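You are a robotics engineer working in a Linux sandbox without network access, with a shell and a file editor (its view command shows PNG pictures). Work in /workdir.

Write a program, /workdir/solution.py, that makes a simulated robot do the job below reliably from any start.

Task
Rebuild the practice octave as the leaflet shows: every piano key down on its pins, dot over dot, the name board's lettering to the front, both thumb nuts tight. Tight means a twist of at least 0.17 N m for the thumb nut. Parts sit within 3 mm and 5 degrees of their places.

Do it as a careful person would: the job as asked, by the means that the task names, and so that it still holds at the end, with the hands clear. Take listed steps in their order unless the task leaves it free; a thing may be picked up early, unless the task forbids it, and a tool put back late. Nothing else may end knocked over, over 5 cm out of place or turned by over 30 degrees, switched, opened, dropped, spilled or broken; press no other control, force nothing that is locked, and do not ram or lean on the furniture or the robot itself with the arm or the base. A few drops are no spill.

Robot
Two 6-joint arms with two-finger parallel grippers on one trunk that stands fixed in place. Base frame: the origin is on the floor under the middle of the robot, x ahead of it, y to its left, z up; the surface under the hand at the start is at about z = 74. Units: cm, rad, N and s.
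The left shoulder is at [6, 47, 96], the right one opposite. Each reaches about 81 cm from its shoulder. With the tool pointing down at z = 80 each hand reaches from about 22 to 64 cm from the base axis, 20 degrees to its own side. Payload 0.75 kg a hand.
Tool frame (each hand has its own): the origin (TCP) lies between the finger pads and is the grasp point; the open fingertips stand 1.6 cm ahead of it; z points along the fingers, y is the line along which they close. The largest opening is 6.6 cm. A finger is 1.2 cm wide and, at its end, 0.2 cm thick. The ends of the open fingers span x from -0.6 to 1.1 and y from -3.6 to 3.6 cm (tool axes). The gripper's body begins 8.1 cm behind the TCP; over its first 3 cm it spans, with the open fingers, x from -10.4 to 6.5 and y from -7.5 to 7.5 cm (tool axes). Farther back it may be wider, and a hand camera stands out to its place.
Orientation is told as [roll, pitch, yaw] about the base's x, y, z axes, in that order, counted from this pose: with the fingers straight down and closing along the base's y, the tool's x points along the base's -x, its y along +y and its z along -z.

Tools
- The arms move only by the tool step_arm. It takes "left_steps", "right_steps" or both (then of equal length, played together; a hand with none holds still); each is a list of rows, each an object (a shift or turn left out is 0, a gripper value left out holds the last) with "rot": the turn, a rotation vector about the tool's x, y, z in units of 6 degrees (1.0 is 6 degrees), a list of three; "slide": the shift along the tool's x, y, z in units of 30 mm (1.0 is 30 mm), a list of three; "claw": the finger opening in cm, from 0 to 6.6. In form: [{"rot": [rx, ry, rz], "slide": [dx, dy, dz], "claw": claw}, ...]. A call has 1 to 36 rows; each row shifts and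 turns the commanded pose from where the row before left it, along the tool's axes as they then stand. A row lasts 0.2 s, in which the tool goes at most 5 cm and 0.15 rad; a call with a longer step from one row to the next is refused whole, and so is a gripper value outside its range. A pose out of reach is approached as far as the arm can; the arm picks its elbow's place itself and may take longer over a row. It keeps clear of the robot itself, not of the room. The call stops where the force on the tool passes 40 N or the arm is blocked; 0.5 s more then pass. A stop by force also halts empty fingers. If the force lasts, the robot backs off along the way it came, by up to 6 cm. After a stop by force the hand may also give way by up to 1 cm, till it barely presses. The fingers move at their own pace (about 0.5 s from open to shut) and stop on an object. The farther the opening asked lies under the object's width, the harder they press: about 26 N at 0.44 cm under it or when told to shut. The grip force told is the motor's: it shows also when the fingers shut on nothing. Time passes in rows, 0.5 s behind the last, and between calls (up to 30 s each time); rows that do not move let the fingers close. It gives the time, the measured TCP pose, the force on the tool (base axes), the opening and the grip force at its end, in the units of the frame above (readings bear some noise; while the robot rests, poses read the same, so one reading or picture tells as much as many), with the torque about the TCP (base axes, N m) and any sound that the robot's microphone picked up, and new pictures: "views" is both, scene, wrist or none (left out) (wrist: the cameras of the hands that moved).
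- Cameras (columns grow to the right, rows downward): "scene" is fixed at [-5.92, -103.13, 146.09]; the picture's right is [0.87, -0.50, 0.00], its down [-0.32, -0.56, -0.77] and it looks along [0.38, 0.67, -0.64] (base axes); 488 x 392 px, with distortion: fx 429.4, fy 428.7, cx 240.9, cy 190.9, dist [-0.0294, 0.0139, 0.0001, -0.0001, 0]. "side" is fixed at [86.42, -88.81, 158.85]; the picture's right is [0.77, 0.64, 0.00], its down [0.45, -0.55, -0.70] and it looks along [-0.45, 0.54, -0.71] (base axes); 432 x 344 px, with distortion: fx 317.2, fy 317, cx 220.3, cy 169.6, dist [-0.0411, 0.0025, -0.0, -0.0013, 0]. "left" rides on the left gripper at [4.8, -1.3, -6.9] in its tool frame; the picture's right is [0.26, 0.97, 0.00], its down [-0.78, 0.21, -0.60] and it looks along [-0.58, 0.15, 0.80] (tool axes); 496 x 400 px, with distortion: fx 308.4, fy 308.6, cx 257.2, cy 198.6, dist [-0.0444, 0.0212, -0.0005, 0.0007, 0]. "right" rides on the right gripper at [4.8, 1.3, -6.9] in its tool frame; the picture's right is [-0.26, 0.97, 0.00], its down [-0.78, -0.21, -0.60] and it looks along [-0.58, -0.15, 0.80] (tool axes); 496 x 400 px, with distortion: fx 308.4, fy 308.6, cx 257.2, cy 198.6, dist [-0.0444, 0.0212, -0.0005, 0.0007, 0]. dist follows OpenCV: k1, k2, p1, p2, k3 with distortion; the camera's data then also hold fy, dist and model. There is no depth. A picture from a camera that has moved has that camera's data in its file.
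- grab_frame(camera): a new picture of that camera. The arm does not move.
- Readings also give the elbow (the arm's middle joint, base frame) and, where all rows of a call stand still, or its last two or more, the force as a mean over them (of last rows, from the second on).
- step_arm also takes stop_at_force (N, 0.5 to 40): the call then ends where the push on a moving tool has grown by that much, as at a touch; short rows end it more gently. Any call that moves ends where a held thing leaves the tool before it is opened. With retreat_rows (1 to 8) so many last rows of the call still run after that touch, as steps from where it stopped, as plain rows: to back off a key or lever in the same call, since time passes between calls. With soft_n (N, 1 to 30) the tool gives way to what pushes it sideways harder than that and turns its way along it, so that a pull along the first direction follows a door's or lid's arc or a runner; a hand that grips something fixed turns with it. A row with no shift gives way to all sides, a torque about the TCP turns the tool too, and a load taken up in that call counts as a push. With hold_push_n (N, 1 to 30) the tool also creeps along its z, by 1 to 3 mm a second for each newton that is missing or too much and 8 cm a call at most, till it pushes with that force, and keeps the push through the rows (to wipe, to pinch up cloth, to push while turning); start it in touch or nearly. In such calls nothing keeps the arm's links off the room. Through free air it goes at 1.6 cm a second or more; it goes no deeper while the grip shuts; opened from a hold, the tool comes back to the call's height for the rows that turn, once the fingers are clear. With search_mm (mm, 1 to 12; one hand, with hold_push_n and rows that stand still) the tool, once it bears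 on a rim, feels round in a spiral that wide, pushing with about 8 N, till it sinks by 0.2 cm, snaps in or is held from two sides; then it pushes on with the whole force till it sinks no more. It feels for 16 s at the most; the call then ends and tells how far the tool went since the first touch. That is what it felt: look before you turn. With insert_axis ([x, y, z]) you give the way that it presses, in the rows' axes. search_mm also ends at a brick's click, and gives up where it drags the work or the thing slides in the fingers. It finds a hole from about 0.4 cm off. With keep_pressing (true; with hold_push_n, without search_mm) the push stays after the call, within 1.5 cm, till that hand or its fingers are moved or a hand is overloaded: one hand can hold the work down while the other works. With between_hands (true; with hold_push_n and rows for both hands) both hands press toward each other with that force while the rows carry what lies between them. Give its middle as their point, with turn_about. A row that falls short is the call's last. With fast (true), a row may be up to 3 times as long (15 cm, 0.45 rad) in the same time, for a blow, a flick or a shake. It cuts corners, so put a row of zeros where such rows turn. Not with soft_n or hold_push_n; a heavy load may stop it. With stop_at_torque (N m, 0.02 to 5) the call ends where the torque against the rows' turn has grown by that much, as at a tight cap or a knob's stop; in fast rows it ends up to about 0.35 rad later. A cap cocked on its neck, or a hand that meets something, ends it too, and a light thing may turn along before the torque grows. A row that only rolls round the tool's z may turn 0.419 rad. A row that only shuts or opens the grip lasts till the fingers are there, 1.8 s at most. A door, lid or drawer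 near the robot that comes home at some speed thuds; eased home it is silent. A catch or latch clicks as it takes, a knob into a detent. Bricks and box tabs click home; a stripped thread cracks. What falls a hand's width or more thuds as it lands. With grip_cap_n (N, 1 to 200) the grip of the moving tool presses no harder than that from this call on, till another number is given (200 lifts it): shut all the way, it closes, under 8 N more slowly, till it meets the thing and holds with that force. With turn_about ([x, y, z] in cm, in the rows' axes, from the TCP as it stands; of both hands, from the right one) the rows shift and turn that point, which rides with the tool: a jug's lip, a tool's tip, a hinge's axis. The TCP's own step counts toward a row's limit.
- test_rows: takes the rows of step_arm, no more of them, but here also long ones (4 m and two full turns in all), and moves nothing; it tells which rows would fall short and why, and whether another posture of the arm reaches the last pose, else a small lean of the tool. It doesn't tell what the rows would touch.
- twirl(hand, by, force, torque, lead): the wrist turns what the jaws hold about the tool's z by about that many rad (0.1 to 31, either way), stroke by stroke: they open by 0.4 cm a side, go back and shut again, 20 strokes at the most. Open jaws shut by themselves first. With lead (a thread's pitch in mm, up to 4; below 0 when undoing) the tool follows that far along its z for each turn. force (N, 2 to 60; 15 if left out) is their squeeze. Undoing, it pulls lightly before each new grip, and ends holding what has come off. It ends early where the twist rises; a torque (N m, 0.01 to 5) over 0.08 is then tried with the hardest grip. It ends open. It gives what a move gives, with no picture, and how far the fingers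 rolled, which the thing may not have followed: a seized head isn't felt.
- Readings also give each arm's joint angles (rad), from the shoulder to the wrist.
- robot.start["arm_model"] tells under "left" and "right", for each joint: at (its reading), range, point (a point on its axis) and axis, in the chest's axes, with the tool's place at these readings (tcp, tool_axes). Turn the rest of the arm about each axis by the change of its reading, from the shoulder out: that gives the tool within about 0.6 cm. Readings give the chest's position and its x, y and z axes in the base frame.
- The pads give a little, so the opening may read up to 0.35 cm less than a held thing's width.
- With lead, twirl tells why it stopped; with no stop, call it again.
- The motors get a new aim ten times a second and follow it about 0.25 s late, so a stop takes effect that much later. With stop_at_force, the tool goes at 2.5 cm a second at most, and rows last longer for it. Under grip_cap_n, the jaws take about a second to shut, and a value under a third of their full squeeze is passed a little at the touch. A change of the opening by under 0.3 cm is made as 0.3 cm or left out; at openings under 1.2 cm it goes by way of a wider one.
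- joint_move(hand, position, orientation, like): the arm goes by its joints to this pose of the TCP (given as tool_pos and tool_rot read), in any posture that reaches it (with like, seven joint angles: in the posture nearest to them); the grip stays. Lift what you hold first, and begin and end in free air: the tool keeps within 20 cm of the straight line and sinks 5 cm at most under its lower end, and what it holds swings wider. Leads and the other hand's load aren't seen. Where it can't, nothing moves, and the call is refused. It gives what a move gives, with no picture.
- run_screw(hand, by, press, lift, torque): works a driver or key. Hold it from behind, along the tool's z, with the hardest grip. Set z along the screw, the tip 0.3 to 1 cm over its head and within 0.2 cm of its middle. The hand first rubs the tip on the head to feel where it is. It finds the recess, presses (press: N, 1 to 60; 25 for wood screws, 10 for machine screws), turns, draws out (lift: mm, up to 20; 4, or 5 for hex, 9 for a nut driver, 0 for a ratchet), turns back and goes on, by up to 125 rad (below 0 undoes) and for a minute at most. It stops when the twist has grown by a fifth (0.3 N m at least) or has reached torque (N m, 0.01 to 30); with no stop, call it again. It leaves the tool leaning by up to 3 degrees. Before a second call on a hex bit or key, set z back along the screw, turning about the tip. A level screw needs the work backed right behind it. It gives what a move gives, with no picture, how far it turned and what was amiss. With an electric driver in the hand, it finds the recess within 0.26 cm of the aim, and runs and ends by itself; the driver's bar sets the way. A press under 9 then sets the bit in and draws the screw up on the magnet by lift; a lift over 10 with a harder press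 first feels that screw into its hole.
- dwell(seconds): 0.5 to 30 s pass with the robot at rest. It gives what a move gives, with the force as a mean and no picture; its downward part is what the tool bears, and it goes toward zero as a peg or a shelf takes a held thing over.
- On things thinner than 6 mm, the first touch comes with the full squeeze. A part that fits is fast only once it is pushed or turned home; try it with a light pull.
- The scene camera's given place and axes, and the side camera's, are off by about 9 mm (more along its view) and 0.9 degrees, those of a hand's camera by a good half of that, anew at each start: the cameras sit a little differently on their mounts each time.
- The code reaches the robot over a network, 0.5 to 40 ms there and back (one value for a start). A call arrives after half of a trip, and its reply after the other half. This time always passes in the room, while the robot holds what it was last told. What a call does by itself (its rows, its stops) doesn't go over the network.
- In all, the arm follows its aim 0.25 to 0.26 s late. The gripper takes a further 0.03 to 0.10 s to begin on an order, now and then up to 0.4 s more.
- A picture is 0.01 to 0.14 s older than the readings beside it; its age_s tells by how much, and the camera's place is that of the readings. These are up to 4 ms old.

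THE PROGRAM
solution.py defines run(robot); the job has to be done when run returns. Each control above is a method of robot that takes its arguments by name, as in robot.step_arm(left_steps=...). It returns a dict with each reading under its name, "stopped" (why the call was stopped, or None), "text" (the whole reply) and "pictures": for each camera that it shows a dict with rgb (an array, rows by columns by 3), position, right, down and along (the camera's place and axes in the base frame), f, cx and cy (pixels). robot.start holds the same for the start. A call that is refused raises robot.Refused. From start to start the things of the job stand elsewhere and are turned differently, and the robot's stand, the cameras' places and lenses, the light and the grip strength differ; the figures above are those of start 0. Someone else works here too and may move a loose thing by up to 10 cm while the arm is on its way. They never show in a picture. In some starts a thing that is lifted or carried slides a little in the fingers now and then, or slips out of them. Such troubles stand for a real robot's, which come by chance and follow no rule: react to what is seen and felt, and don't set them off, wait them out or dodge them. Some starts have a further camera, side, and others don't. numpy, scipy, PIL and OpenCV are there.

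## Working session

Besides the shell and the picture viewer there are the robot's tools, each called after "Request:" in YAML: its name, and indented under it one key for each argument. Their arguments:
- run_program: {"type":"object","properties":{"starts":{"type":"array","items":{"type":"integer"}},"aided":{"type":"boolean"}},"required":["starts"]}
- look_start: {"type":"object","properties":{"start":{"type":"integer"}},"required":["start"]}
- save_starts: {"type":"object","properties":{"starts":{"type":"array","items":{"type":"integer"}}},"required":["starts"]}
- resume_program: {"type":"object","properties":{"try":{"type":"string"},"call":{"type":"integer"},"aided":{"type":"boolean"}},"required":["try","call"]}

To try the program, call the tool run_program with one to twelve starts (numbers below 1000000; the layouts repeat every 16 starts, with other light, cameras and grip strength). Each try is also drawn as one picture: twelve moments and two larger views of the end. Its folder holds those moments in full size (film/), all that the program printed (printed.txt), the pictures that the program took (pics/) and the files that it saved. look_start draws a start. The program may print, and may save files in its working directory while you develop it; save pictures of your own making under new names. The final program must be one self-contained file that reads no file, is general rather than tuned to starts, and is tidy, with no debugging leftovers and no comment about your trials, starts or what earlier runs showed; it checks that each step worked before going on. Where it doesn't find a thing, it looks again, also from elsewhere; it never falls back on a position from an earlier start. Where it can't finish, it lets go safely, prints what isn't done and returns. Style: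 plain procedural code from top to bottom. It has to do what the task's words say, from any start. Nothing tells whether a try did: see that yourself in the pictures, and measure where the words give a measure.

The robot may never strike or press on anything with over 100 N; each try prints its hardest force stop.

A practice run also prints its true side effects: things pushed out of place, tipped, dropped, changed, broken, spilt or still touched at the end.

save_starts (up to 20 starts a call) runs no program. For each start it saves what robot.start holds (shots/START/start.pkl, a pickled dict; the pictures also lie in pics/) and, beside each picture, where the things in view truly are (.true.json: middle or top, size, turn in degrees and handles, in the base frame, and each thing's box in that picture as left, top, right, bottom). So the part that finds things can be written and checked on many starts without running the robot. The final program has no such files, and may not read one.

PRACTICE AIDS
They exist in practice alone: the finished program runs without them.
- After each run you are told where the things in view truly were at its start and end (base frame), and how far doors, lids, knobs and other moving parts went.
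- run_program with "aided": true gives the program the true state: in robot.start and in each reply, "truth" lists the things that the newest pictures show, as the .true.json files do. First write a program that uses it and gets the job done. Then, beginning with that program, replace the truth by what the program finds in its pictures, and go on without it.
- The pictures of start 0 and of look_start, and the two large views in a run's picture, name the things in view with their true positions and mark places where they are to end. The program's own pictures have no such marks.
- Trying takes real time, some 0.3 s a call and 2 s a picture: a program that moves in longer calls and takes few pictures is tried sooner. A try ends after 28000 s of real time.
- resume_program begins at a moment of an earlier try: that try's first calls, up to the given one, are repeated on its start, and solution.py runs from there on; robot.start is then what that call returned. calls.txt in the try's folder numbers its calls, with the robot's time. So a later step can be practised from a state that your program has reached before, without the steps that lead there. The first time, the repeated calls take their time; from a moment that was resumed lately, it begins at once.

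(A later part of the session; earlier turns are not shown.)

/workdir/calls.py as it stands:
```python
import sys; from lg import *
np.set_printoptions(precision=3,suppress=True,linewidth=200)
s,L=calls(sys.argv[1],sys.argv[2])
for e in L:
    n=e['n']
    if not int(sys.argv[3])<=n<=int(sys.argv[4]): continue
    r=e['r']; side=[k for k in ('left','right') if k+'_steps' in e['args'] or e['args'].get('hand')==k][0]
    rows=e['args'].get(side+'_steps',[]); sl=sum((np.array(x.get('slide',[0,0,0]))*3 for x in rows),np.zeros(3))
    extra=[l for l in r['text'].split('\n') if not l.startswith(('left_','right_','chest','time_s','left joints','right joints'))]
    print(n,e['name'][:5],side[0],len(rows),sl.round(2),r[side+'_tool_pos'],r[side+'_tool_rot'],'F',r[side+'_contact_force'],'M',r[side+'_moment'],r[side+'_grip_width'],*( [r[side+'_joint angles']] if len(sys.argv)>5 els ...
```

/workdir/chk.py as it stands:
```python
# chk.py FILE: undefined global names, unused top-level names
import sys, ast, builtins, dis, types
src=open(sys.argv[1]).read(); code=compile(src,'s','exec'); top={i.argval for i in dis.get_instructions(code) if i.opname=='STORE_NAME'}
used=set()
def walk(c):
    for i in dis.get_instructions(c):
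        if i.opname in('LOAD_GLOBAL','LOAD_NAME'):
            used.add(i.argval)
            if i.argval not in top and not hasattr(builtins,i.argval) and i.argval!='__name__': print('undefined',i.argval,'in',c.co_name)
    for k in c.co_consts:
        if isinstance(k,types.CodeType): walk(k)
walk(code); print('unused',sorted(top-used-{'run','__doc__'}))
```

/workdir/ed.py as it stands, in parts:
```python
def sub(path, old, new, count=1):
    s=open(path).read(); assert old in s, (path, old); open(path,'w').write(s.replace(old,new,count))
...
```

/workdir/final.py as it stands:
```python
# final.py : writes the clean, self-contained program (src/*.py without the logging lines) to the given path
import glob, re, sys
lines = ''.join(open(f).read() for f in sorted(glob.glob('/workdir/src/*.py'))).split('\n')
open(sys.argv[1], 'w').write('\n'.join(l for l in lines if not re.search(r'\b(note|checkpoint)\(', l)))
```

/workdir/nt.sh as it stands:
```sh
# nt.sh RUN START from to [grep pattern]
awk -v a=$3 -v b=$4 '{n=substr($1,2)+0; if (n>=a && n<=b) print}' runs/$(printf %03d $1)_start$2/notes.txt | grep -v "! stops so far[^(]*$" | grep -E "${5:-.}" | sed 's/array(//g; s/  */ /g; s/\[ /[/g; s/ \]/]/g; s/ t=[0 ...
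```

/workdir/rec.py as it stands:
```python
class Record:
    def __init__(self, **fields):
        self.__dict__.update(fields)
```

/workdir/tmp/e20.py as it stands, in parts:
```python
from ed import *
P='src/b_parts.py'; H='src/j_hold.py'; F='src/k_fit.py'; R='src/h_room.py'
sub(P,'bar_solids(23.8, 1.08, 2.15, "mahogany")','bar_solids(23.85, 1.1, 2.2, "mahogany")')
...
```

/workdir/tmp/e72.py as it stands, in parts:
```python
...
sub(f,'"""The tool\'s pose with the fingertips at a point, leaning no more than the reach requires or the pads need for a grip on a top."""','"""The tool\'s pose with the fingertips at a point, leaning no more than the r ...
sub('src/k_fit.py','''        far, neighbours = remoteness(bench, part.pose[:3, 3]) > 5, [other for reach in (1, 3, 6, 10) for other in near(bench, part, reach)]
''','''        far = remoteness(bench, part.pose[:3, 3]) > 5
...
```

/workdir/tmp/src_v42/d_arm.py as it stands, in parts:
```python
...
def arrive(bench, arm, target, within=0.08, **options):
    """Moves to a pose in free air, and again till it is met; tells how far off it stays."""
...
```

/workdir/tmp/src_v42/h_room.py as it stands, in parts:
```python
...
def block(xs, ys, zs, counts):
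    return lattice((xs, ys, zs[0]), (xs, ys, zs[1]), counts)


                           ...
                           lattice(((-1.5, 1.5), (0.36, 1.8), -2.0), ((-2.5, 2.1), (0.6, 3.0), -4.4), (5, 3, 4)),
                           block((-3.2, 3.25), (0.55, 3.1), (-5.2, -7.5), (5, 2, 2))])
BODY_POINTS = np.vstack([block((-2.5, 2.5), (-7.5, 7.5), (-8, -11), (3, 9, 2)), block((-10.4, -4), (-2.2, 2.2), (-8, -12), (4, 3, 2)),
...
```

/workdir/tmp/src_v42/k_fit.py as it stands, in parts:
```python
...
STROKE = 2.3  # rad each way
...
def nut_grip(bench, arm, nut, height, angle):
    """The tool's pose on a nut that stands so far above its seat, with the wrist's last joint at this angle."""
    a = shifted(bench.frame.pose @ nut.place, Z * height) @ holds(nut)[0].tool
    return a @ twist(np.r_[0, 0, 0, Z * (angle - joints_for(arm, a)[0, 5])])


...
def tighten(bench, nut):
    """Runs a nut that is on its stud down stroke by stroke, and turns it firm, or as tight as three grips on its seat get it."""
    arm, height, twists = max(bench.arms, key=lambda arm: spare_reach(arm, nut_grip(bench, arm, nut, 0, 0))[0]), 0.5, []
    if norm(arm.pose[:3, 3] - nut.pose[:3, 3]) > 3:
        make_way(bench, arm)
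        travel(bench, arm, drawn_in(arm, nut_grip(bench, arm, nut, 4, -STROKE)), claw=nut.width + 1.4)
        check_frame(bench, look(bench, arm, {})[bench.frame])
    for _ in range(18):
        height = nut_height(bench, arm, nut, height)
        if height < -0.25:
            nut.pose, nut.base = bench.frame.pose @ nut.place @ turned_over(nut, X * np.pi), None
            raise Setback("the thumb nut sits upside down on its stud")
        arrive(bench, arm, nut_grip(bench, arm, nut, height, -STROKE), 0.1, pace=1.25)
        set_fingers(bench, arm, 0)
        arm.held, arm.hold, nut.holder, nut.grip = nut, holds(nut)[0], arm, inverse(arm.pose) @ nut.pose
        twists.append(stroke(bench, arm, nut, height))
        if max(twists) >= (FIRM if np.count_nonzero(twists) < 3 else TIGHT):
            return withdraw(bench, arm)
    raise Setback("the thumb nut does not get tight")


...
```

```bash
cd /workdir && cat > tmp/e73.py <<'EOF'
from ed import *
sub('src/h_room.py','''                           block((-3.2, 3.25), (0.55, 3.1), (-5.2, -7.5), (5, 2, 2))])''',
'''                           block((-2.7, 2.9), (0.55, 3.1), (-4.7, -4.7), (10, 3, 1)),
                           block((-3.2, 3.25), (0.55, 3.1), (-5.2, -7.5), (5, 2, 2))])''')
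sub('src/k_fit.py','''    """Runs a nut that is on its stud down stroke by stroke, and turns it firm, or as tight as three grips on its seat get it."""
''','''    """Runs a nut that is on its stud down stroke by stroke, and turns it firm, or as tight as three grips on its seat get it.

    Each further grip on the seat is taken a little farther round, where the pads may hold better.
    """
''')
sub('src/k_fit.py','''    for _ in range(18):
        height = nut_height''','''    for _ in range(22):
        height = nut_height''')
sub('src/k_fit.py','''        arrive(bench, arm, nut_grip(bench, arm, nut, height, -STROKE), 0.1, pace=1.25)
        set_fingers''','''        arrive(bench, arm, nut_grip(bench, arm, nut, height, 0.3 * (np.count_nonzero(twists) % 5) - STROKE), 0.1, pace=1.25)
        set_fingers''')
EOF
python - < tmp/e73.py && diff -r src tmp/src_v42; cat build.sh mk.sh
```

```text
diff -r src/h_room.py tmp/src_v42/h_room.py
21d20
<                            block((-2.7, 2.9), (0.55, 3.1), (-4.7, -4.7), (10, 3, 1)),
diff -r src/k_fit.py tmp/src_v42/k_fit.py
208,211c208
<     """Runs a nut that is on its stud down stroke by stroke, and turns it firm, or as tight as three grips on its seat get it.
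< 
<     Each further grip on the seat is taken a little farther round, where the pads may hold better.
<     """
---
>     """Runs a nut that is on its stud down stroke by stroke, and turns it firm, or as tight as three grips on its seat get it."""
217c214
<     for _ in range(22):
---
>     for _ in range(18):
222c219
<         arrive(bench, arm, nut_grip(bench, arm, nut, height, 0.3 * (np.count_nonzero(twists) % 5) - STROKE), 0.1, pace=1.25)
---
>         arrive(bench, arm, nut_grip(bench, arm, nut, height, -STROKE), 0.1, pace=1.25)
#!/bin/bash
# build.sh [main file] [resume state]: dev build with logging shim
cd /workdir; (cat src/*.py $1; echo "RESUME = '${2:+/workdir/$2}'"; cat shim.py) > solution.py; python -m py_compile solution.py
# mk.sh "LAYOUT SEED events" ... : mock runs, two at a time
cd /workdir; for j in "$@"; do echo "$j"; done | xargs -P2 -I{} -d'\n' bash -c 'read l s e <<< "{}"; OMP_NUM_THREADS=1 timeout 1500 python mock.py $l $s "${e:-dict()}" $FILE > tmp/m$s.txt 2>&1'
for j in "$@"; do read l s e <<< "$j"; echo "== $l $s: $(grep -v '^[0-9]*$' tmp/m$s.txt | uniq | tail -n ${N:-8} | cut -c1-${W:-130})"; done
```

```bash
cd /workdir && ./build.sh main.py && timeout 560 bash mk.sh "9 2005" "13 2006"; ./build.sh main.py runs/042_start184/state_641.pkl; tail -3 solution.py; grep -n "^641\b\|^642\b" runs/042_start184/calls.txt | cut -c1-160
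```

```text
== 9 2005:    <mock 574> hit frame 3.82 -0.21
   <mock 576> hit frame 3.42 -0.21
   <mock 577> hit frame 2.46 -0.21
The octave is rebuilt and both thumb nuts are tight.
mock: placed 20 nuts [np.float64(0.0), np.float64(0.0)] calls 794 real 234
== 13 2006:    <mock 542> hit frame 3.84 -0.2
   <mock 544> hit frame 3.44 -0.23
   <mock 545> hit frame 2.48 -0.23
The octave is rebuilt and both thumb nuts are tight.
mock: placed 20 nuts [np.float64(0.0), np.float64(0.0)] calls 791 real 250
    except Exception: _tb.print_exc(); note(_tb.format_exc())
    if _pending: _flush(_L.bench)
    note('cpu', _time.process_time())
641:641 1246.7 s step_arm
642:642 1252.6 s step_arm
```

```bash
cd /workdir && grep -c "hit" tmp/m2005.txt tmp/m2004.txt tmp/m2003.txt; grep "hit" tmp/m2005.txt | head; W=120 ./nt.sh 900 2005 560 580 "==|zigzag"
```

```text
tmp/m2005.txt:3
tmp/m2004.txt:3
tmp/m2003.txt:3
   <mock 574> hit frame 3.82 -0.21
   <mock 576> hit frame 3.42 -0.21
   <mock 577> hit frame 2.46 -0.21
[575] zigzag [-0.04 -0.248 2.011 -0.003 0.002 0.001] [0. 0. 0.]
[577] zigzag [0.002 0.147 0.9 -0.001 -0. 0.001] [0. 0. 0.]
```

Request:
resume_program:
  try: "042_start184"
  call: 641

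```text
start 184: the program ran to its end; ended at 1798 s after 206 calls; force stops 0; side effects: none; picture: runs/043_start184/film.png
truly, at the start (base frame, cm): red dot piano key middle [40.0, -36.8, 74.9], turned -91.0 degrees; orange dot piano key middle [39.3, 16.1, 74.9], turned -88.0 degrees; yellow dot piano key middle [39.0, -47.5, 74.9], turned -91.0 degrees; green dot piano key middle [34.9, 3.0, 74.9], turned -92.0 degrees; teal dot piano key middle [35.7, 27.3, 74.9], turned -89.0 degrees; blue dot piano key middle [34.7, -61.7, 74.9], turned -105.0 degrees; purple dot piano key middle [38.0, 11.8, 74.9], turned -90.0 degrees; pink dot piano key middle [42.2, -42.0, 74.9], turned -87.0 degrees; black piano key middle [36.9, 21.8, 75.5], turned -88.0 degrees; black piano key middle [39.0, 7.4, 75.5], turned -87.0 degrees; black piano key middle [37.2, -32.1, 75.5], turned -94.0 degrees; black piano key middle [36.1, -52.3, 75.5], turned -85.0 degrees; black piano key middle [41.0, 34.4, 75.5], turned -77.0 degrees; cheek block middle [63.1, -5.9, 76.2], turned -109.0 degrees; cheek block middle [63.6, -28.3, 76.2], turned 30.0 degrees; front strip middle [54.7, 15.3, 75.1], turned -91.0 degrees
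truly, at the end (base frame, cm): red dot piano key middle [38.2, -8.6, 77.8], turned -91.0 degrees; orange dot piano key middle [38.0, -10.9, 77.8], turned -91.0 degrees; yellow dot piano key middle [38.1, -13.3, 77.8], turned -91.0 degrees; green dot piano key middle [38.1, -15.6, 77.8], turned -91.0 degrees; teal dot piano key middle [38.1, -18.0, 77.8], turned -91.0 degrees; blue dot piano key middle [37.9, -20.3, 77.8], turned -91.0 degrees; purple dot piano key middle [37.9, -22.7, 77.8], turned -91.0 degrees; pink dot piano key middle [38.0, -25.0, 77.8], turned -91.0 degrees; black piano key middle [40.4, -12.4, 78.4], turned -91.0 degrees; black piano key middle [40.3, -16.5, 78.4], turned -91.0 degrees; black piano key middle [40.4, -19.2, 78.4], turned -91.0 degrees; black piano key middle [40.3, -21.9, 78.4], turned -91.0 degrees; black piano key middle [40.4, -9.5, 78.4], turned -91.0 degrees; cheek block middle [31.1, -6.0, 77.9], turned -90.0 degrees; cheek block middle [30.9, -27.5, 77.9], turned -91.0 degrees; front strip middle [24.2, -16.6, 76.8], turned -91.0 degrees
The octave is rebuilt and both thumb nuts are tight.
```

```bash
cd /workdir && ls -d runs/043* && W=150 ./nt.sh 43 184 0 100000 "tight|turned|SETBACK|==" | head -70
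```

```text
runs/043_start184
[641] == thumb nut right 0.0 0 0 False
[659] turned 2.35 [-0.005 -0.011 0.433] [-5.9, -6.4, 2.0] [0.08, -0.12, 0.01]
[665] turned 2.34 [-0.052 0.046 0.54] [-13.1, -10.5, -0.9] [0.2, -0.22, 0.03]
[671] turned 2.35 [-0.079 0.007 0.474] [-5.7, -4.9, 0.0] [0.15, -0.06, 0.06]
[678] turned 2.34 [-0.042 0.051 0.427] [4.8, 5.6, -0.4] [-0.17, 0.2, 0.08]
[687] turned 2.35 [-0.039 0.075 0.349] [-6.4, -4.9, 0.1] [0.21, 0.02, 0.01]
[693] turned 2.34 [-0.077 -0.003 0.235] [-3.9, -3.3, -0.2] [0.05, 0.03, 0.0]
[699] turned 2.34 [-0.056 -0. 0.152] [1.1, 1.3, 0.1] [-0.11, 0.33, 0.03]
[708] turned 2.34 [-0.029 0.064 0.083] [2.6, 2.9, 0.3] [-0.19, 0.21, 0.06]
[717] turned 0.85 [-0.178 -0.005 0.041] [-7.5, -8.4, -0.1] [0.24, -0.12, -0.08]
[718] tight 0.19 2.23
[719] tight 0.26 2.23
[720] tight 0.28 2.23
[721] tight 0.32 2.23
[722] tight 0.26 2.27
[723] tight 0.25 2.27
[724] tight 0.24 2.3
[728] == thumb nut right 0.0 0 0 False
[767] turned 2.36 [0.019 0.053 0.459] [0.6, 0.9, 2.8] [-0.1, 0.13, 0.04]
[773] turned 2.34 [0.018 -0.048 0.461] [-4.8, -2.2, 6.2] [-0.13, 0.3, -0.06]
[779] turned 2.35 [-0.013 -0.045 0.465] [-2.4, 1.4, -0.6] [-0.02, -0.03, 0.0]
[786] turned 2.34 [-0.074 -0.04 0.379] [-4.0, -1.0, -0.3] [-0.03, 0.04, 0.04]
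[794] turned 2.34 [-0.053 -0.039 0.291] [2.1, 1.8, -0.3] [-0.03, 0.16, 0.07]
[800] turned 2.33 [-0.026 0.03 0.221] [2.8, 2.3, -0.7] [-0.1, 0.21, 0.06]
[807] turned 2.35 [-0.055 -0.068 0.163] [-3.9, -1.3, -1.0] [0.08, -0.19, 0.01]
[815] turned 2.35 [0.017 0.028 0.122] [1.2, 2.1, 0.1] [-0.06, 0.17, 0.07]
[825] turned 0.88 [-0.06 0.041 0.04] [-0.3, -0.8, 0.2] [0.03, -0.24, -0.09]
[826] tight 0.27 2.23
[827] tight 0.27 2.23
[828] tight 0.23 2.23
[829] tight 0.32 2.23
[830] tight 0.35 2.23
[831] tight 0.3 2.27
[832] tight 0.32 2.27
[833] tight 0.28 2.3
```

```bash
cd /workdir && W=190 ./nt.sh 43 184 728 768 "." | grep -v REALIGN; python calls.py 43 184 738 766 | cut -c1-170
```

```text
[728] checked 0.68 0.69 79.0 [-0.03 0.033 -0.073 0. -0.011 -0.] [-0.087 -0.059] 0 right [0.056 -0.043 0.039 0.003 -0. -0.001]
[728] dot thumb nut None
[728] checkpoint 119 MB
[728] == thumb nut right 0.0 0 0 False
[730] sight thumb nut right 0.65 0.62 101.0 [0.153 -0.093 0. -0. 0. 0.] [0.009 -0.09 0.084 0.001 0. 0.]
[732] sight thumb nut right 0.63 0.61 122.0 [0.015 -0.005 0. -0. 0. -0.002] [0. -0.07 0.09 0. 0. 0.]
[734] gripped 2.38 [0.006 -0.049 0.048 -0.001 0.003 0.]
[736] inspect 0.69 0.7 122.0 0.0 0.0 [-0.009 0.016 -0.01 -0. 0. 0.] [0. 0. 0. 0. 0. 0.]
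[738] inspect 0.65 0.66 118.0 0.58 342.0 [0.002 0.007 -0.004 -0. 0. -0.] [-0.067 -0.091 0.074 0.002 0.004 -0.002]
[740] inspect 0.66 0.67 122.0 0.61 298.0 [-0.007 0.011 0.01 -0. 0. -0.] [-0.073 -0.089 0.059 0.001 0.004 -0.]
[740] hover [0.073 0.064 1.432 0.001 -0.004 -0.001] -0.2
[741] down [0.051 0.063 0.84 0.001 -0.003 -0.] [-0.4, -0.3, 0.6]
[742] down [0.06 0.047 0.799 0.003 -0.003 -0.] [-4.3, -2.4, 1.9]
[743] inspect 0.58 0.56 122.0 0.64 285.0 [0.023 0.009 -0.021 -0. 0.001 -0.] [-0.071 -0.094 0.044 0.001 0.005 -0.002]
[743] threaded [0.07 0.058 0.786 0.003 -0.002 0.002] [-3.6, -2.5, 2.2]
[745] inspect 0.59 0.57 122.0 0.63 289.0 [0.001 0.007 -0.005 -0. 0.001 0.] [-0.09 -0.097 0.062 0.001 0.004 -0.002]
[747] inspect 0.59 0.59 122.0 0.63 292.0 [0.002 0.007 -0.005 -0. 0.001 0.] [-0.071 -0.094 0.055 0.001 0.003 -0.001]
[747] hover [0.049 0.025 1.319 0.001 0.001 -0.] -2.1
[748] down [0.142 0.025 0.83 0.001 -0.006 -0.001] [-2.1, -1.8, -2.0]
[749] down [0.134 0.043 0.78 0.004 -0.008 0.001] [-4.2, -2.2, 0.0]
[750] GUESSES 25 0.37 0.55
[750] inspect 0.69 0.68 120.0 0.64 286.0 [-0.207 0.018 0.094 -0.001 0.149 0.] [-0.056 -0.093 0.089 0.002 0.004 -0.001]
[750] threaded [-0.048 0.072 0.853 0.006 0.141 0.002] [-2.8, -1.8, -0.8]
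[752] inspect 0.67 0.65 120.0 0.62 300.0 [-0.011 0.017 0.016 -0.001 -0.001 -0.] [-0.097 -0.104 0.063 0.001 0.005 -0.001]
[755] inspect 0.66 0.66 117.0 0.56 322.0 [-0.001 0.015 0.002 -0. -0.001 -0.] [-0.036 -0.083 0.079 0.004 0.004 -0.003]
[755] hover [0.166 0.067 1.39 0. 0.005 0.004] -1.2
[756] down [0.185 0.093 0.982 0.005 -0.007 -0.003] [1.3, 0.6, 0.9]
[757] down [0.276 0.121 0.944 0.006 -0.013 -0.003] [0.3, 1.1, 2.4]
[758] inspect 0.55 0.51 116.0 0.53 330.0 [0.099 -0.005 -0.081 -0. 0.002 0.] [-0.059 -0.077 0.032 0.002 0.004 -0.002]
[758] threaded [0.479 0.076 0.912 0.007 -0.014 -0.004] [0.9, 0.5, 2.8]
[760] inspect 0.56 0.51 120.0 0.52 346.0 [-0.002 0.004 -0.004 -0. 0.002 -0.] [-0.039 -0.072 0.072 0.003 0.003 -0.003]
[763] inspect 0.58 0.55 120.0 0.56 319.0 [-0.008 0.005 0.004 -0. 0.002 -0.] [-0.031 -0.05 0.058 0.005 0.004 -0.003]
[763] hover [-0.085 0.083 1.399 0.006 -0.002 0.002] -2.5
[764] down [0.127 -0.009 0.78 0. -0.004 0.] [-2.2, -2.1, -2.6]
[765] down [0.074 0.003 0.519 0.001 -0.003 -0.01] [-3.3, -1.2, -3.0]
[766] inspect 0.67 0.68 111.0 0.57 299.0 [0.096 -0.001 0.026 -0. 0.001 -0.] [-0.056 -0.045 0.052 0.005 0.005 -0.002]
[766] threaded [0.042 -0.028 0.554 0.001 -0.002 -0.009] [-3.6, -2.1, -0.9]
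[767] turned 2.36 [0.019 0.053 0.459] [0.6, 0.9, 2.8] [-0.1, 0.13, 0.04]
738 step_ r 1 [0. 0. 0.] [45.88, -27.72, 85.64] [0.026, 0.021, -0.091] F [3.6, 2.1, -0.3] M [-0.12, 0.19, 0.02] 2.38
739 step_ r 4 [-0.05 -0.04  1.11] [45.95, -27.72, 84.4] [0.024, 0.019, -0.094] F [5.1, 2.8, 0.2] M [-0.13, 0.16, 0.04] 2.38
740 step_ r 1 [0. 0. 0.] [45.94, -27.72, 84.4] [0.024, 0.019, -0.094] F [4.8, 2.4, -0.2] M [-0.1, 0.13, 0.0] 2.38
741 step_ r 6 [ 0.01 -0.05  0.87] [45.92, -27.73, 83.81] [0.024, 0.019, -0.094] F [-0.4, -0.3, 0.6] M [0.01, 0.04, -0.02] 2.38
742 step_ r 5 [ 0.01 -0.02  0.19] [45.93, -27.75, 83.77] [0.026, 0.019, -0.094] F [-4.3, -2.4, 1.9] M [0.01, -0.13, 0.02] 2.38
743 step_ r 1 [0. 0. 0.] [45.93, -27.75, 83.77] [0.026, 0.019, -0.094] F [-3.6, -2.5, 2.2] M [-0.02, -0.17, 0.06] 2.38
744 step_ r 4 [-0.    0.07 -1.08] [45.76, -27.78, 84.18] [0.023, 0.028, -0.094] F [-1.2, -0.7, -1.5] M [0.02, -0.09, -0.02] 2.38
745 step_ r 1 [0. 0. 0.] [45.77, -27.77, 84.2] [0.023, 0.026, -0.094] F [-3.3, -0.9, -3.4] M [0.08, -0.14, -0.03] 2.38
746 step_ r 4 [ 0.   -0.   -0.13] [45.9, -27.76, 84.31] [0.025, 0.019, -0.094] F [0.6, 0.4, -2.3] M [0.07, -0.12, 0.0] 2.38
747 step_ r 1 [0. 0. 0.] [45.9, -27.76, 84.32] [0.025, 0.019, -0.094] F [1.3, 0.5, -2.1] M [0.01, -0.11, 0.01] 2.38
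748 step_ r 5 [ 0.01 -0.06  0.81] [45.98, -27.77, 83.83] [0.025, 0.012, -0.096] F [-2.1, -1.8, -2.0] M [0.08, -0.15, -0.05] 2.38
749 step_ r 5 [ 0.01 -0.02  0.19] [45.97, -27.76, 83.78] [0.028, 0.01, -0.094] F [-4.2, -2.2, 0.0] M [0.03, -0.2, 0.01] 2.38
750 step_ r 1 [0. 0. 0.] [45.97, -27.76, 83.79] [0.028, 0.01, -0.094] F [-2.8, -1.8, -0.8] M [0.01, -0.17, 0.03] 2.38
751 step_ r 4 [-0.07  0.07 -1.18] [45.91, -27.79, 84.52] [0.026, 0.011, -0.096] F [-5.1, -2.3, -3.3] M [0.05, -0.2, -0.03] 2.38
752 step_ r 1 [0. 0. 0.] [45.93, -27.78, 84.54] [0.026, 0.011, -0.096] F [-4.6, -2.5, -2.1] M [0.02, -0.07, 0.0] 2.38
753 step_ r 6 [ 0.17 -0.13  0.27] [46.0, -27.8, 84.34] [0.033, -0.131, -0.098] F [1.7, 1.0, -1.8] M [-0.05, 0.02, 0.04] 2.38
754 step_ r 4 [ 0.04 -0.03  0.02] [45.89, -27.88, 84.25] [0.031, -0.127, -0.098] F [-0.1, 0.8, -1.5] M [-0.1, 0.11, 0.03] 2.38
755 step_ r 1 [0. 0. 0.] [45.9, -27.88, 84.26] [0.031, -0.127, -0.098] F [0.5, 0.9, -1.2] M [-0.11, 0.08, 0.03] 2.38
756 step_ r 5 [ 0.14 -0.11  0.81] [46.02, -27.88, 83.85] [0.036, -0.139, -0.107] F [1.3, 0.6, 0.9] M [-0.02, 0.17, -0.04] 2.38
757 step_ r 5 [ 0.04 -0.02  0.19] [46.1, -27.86, 83.81] [0.037, -0.145, -0.107] F [0.3, 1.1, 2.4] M [-0.1, 0.08, 0.01] 2.38
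758 step_ r 1 [0. 0. 0.] [46.1, -27.86, 83.81] [0.038, -0.145, -0.107] F [0.9, 0.5, 2.8] M [-0.12, 0.08, 0.04] 2.38
759 step_ r 4 [-0.36  0.16 -1.08] [46.06, -27.87, 84.37] [0.039, -0.145, -0.108] F [-2.1, -0.4, -1.7] M [-0.04, -0.08, 0.0] 2.38
760 step_ r 1 [0. 0. 0.] [46.08, -27.86, 84.39] [0.041, -0.145, -0.108] F [-2.1, -1.0, -2.5] M [0.01, -0.07, 0.02] 2.38
761 step_ r 4 [ 0.59 -0.11 -0.08] [45.62, -27.87, 84.34] [0.03, -0.134, -0.101] F [2.4, 1.3, -2.0] M [-0.03, 0.04, 0.0] 2.38
762 step_ r 4 [ 0.04 -0.02 -0.01] [45.53, -27.86, 84.3] [0.037, -0.139, -0.101] F [1.9, 1.9, -2.2] M [-0.05, 0.05, 0.02] 2.38
763 step_ r 1 [0. 0. 0.] [45.53, -27.86, 84.31] [0.037, -0.139, -0.101] F [2.6, 1.5, -2.5] M [0.0, -0.01, 0.03] 2.38
764 step_ r 5 [ 0.13 -0.09  0.84] [45.62, -27.95, 83.69] [0.031, -0.141, -0.103] F [-2.2, -2.1, -2.6] M [0.05, -0.27, 0.0] 2.38
765 step_ r 5 [ 0.04 -0.02  0.19] [45.57, -27.94, 83.43] [0.031, -0.14, -0.113] F [-3.3, -1.2, -3.0] M [0.18, -0.09, -0.08] 2.27
766 step_ r 1 [0. 0. 0.] [45.56, -27.95, 83.43] [0.03, -0.14, -0.112] F [-3.6, -2.1, -0.9] M [0.15, -0.14, -0.05] 2.23
```

```bash
cd /workdir && rm -rf tmp/src_v44 && cp -r src tmp/src_v44 && python final.py solution.py && python chk.py solution.py && cp solution.py tmp/clean_v44.py && wc -l solution.py && awk 'length>140' solution.py | wc -l && echo "--- file access / debug / truth:" && grep -nE "open\(|pickle|imwrite|imread|truth|note\(|checkpoint|import |np\.(load|save)|time\.sleep" solution.py; echo "--- wording:"; grep -niE "\btrials?\b|\bstarts?\b|earlier|debug|mock|layout|todo|\bruns?\b" solution.py | cut -c1-170; echo "--- prints:"; grep -n "print(" solution.py; sed -n 1,40p solution.py
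```

```text
unused []
2717 solution.py
0
--- file access / debug / truth:
9:import functools
10:import itertools
12:import cv2
13:import numpy as np
14:from scipy.spatial import ConvexHull
15:from scipy.spatial.transform import Rotation
--- wording:
1453:        start = drawn_in(arm, shifted(arm.pose, aside), 0.1)
1455:            ends = [drawn_in(arm, shifted(a, Z * max(height - a[2, 3], 0))) for a in (start, target)]
1458:            stations = ((start, aside.any()), (ends[0], height > start[2, 3]), (middle, by_hub), (ends[1], height > target[2, 3]))
1560:    bench = Record(robot=robot, arms=[make_arm(robot.start, side) for side in ("right", "left")], parts=make_parts(),
1564:    read_arms(bench, robot.start)
1716:    """Seeks the parts that have gone missing, since the hands could run into them."""
1903:    """Measures where the other hand truly holds the part out, from a new shot and the earlier ones."""
2145:    moving = np.vstack([points, apply(way.start, hand_points(way.opening))])
2157:    """The surest way to draw the part to where it lies better, with the tool's poses at the start and at the end of the pull."""
2160:        way.start = reach_out(way, way.point)
2161:    for way in sorted(ways, key=lambda way: way.cost + strain(way.arm, way.start)[0]):
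2162:        if spare_reach(way.arm, way.start)[0] > -0.3 and clearance(bench, apply(way.start, hand_points(way.opening)), [part]) > 0.2:
2177:    travel(bench, arm, drawn_in(arm, shifted(plan.start, Z * 5 - plan.away * 3)), claw=6.6)
2179:    arrive(bench, arm, shifted(plan.start, Z * 2.5), 0.3, claw=plan.opening)
2180:    arrive(bench, arm, plan.start, 0.2, pace=0.3)
2181:    move(bench, arm, shifted(plan.start, -Z * plan.press), shifted(plan.end, -Z * plan.press), pace=0.2, free=False)
2261:    """Lays the parts elsewhere that the frame would run into."""
2491:    """Runs a nut that is on its stud down stroke by stroke, and turns it firm, or as tight as three grips on its seat get it.
2704:def run(robot):
--- prints:
1044:def footprint(form, a, margin=0.0):
1059:    return [footprint(thing.form, thing.pose) for thing in things if thing.pose is not None]
1075:    own = footprint(part.form, a)
1076:    return any(cv2.intersectConvexConvex(own, footprint(thing.form, thing.pose))[0] > 0.3 * cv2.contourArea(own)
1168:    outline = footprint(part.form, part.pose, distance)
1170:            and cv2.intersectConvexConvex(outline, footprint(thing.form, thing.pose))[0] > 0]
1802:    outlines = [footprint(thing.form, thing.last_seen, 4.0) if thing.pose is None else footprint(thing.form, thing.pose)
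1985:    under = SHELF_EDGE + 1.2 - footprint(part.form, part.pose)[:, 0, 0].min()
2217:    outline = footprint(bench.frame.form, shifted(bench.frame.pose, shift), 1.2)
2218:    return [part for part in loose_parts(bench) if cv2.intersectConvexConvex(outline, footprint(part.form, part.pose))[0] > 0]
2664:            print(f"Setback: {setback}.")
2712:            print("Not done: putting the frame back where it stood.")
2717:    print(f"Not done: {', '.join(left)}." if left else "The octave is rebuilt and both thumb nuts are tight.")
"""Rebuilds the practice octave with both arms and their hand cameras.

The hands look over the table and fit models of the frame and the parts to the edges in their pictures, which also
tells the errors of the joints and cameras. Then each part, in the leaflet's order, is looked at again, gripped,
measured in the hand, lowered onto its pins and checked in its place. The thumb nuts are turned down till the wrist
feels them tight. After a setback the hands are freed, what has gone missing is sought, and the step is tried anew.
Lengths are in cm and angles in rad; the job itself is at the end of the file.
"""
import functools
import itertools

import cv2
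import numpy as np
from scipy.spatial import ConvexHull
from scipy.spatial.transform import Rotation


class Record:
    def __init__(self, **fields):
        self.__dict__.update(fields)


class Setback(Exception):
    """A step did not work out."""


# ---------------------------------------------------------------- poses (4 x 4, cm)

X, Y, Z = np.eye(3)
DOWN = np.diag([-1.0, 1.0, -1.0])


def turn(vector):
    return cv2.Rodrigues(np.array(vector, float))[0]


def turn_vector(matrix):
    return Rotation.from_matrix(matrix).as_rotvec()
```

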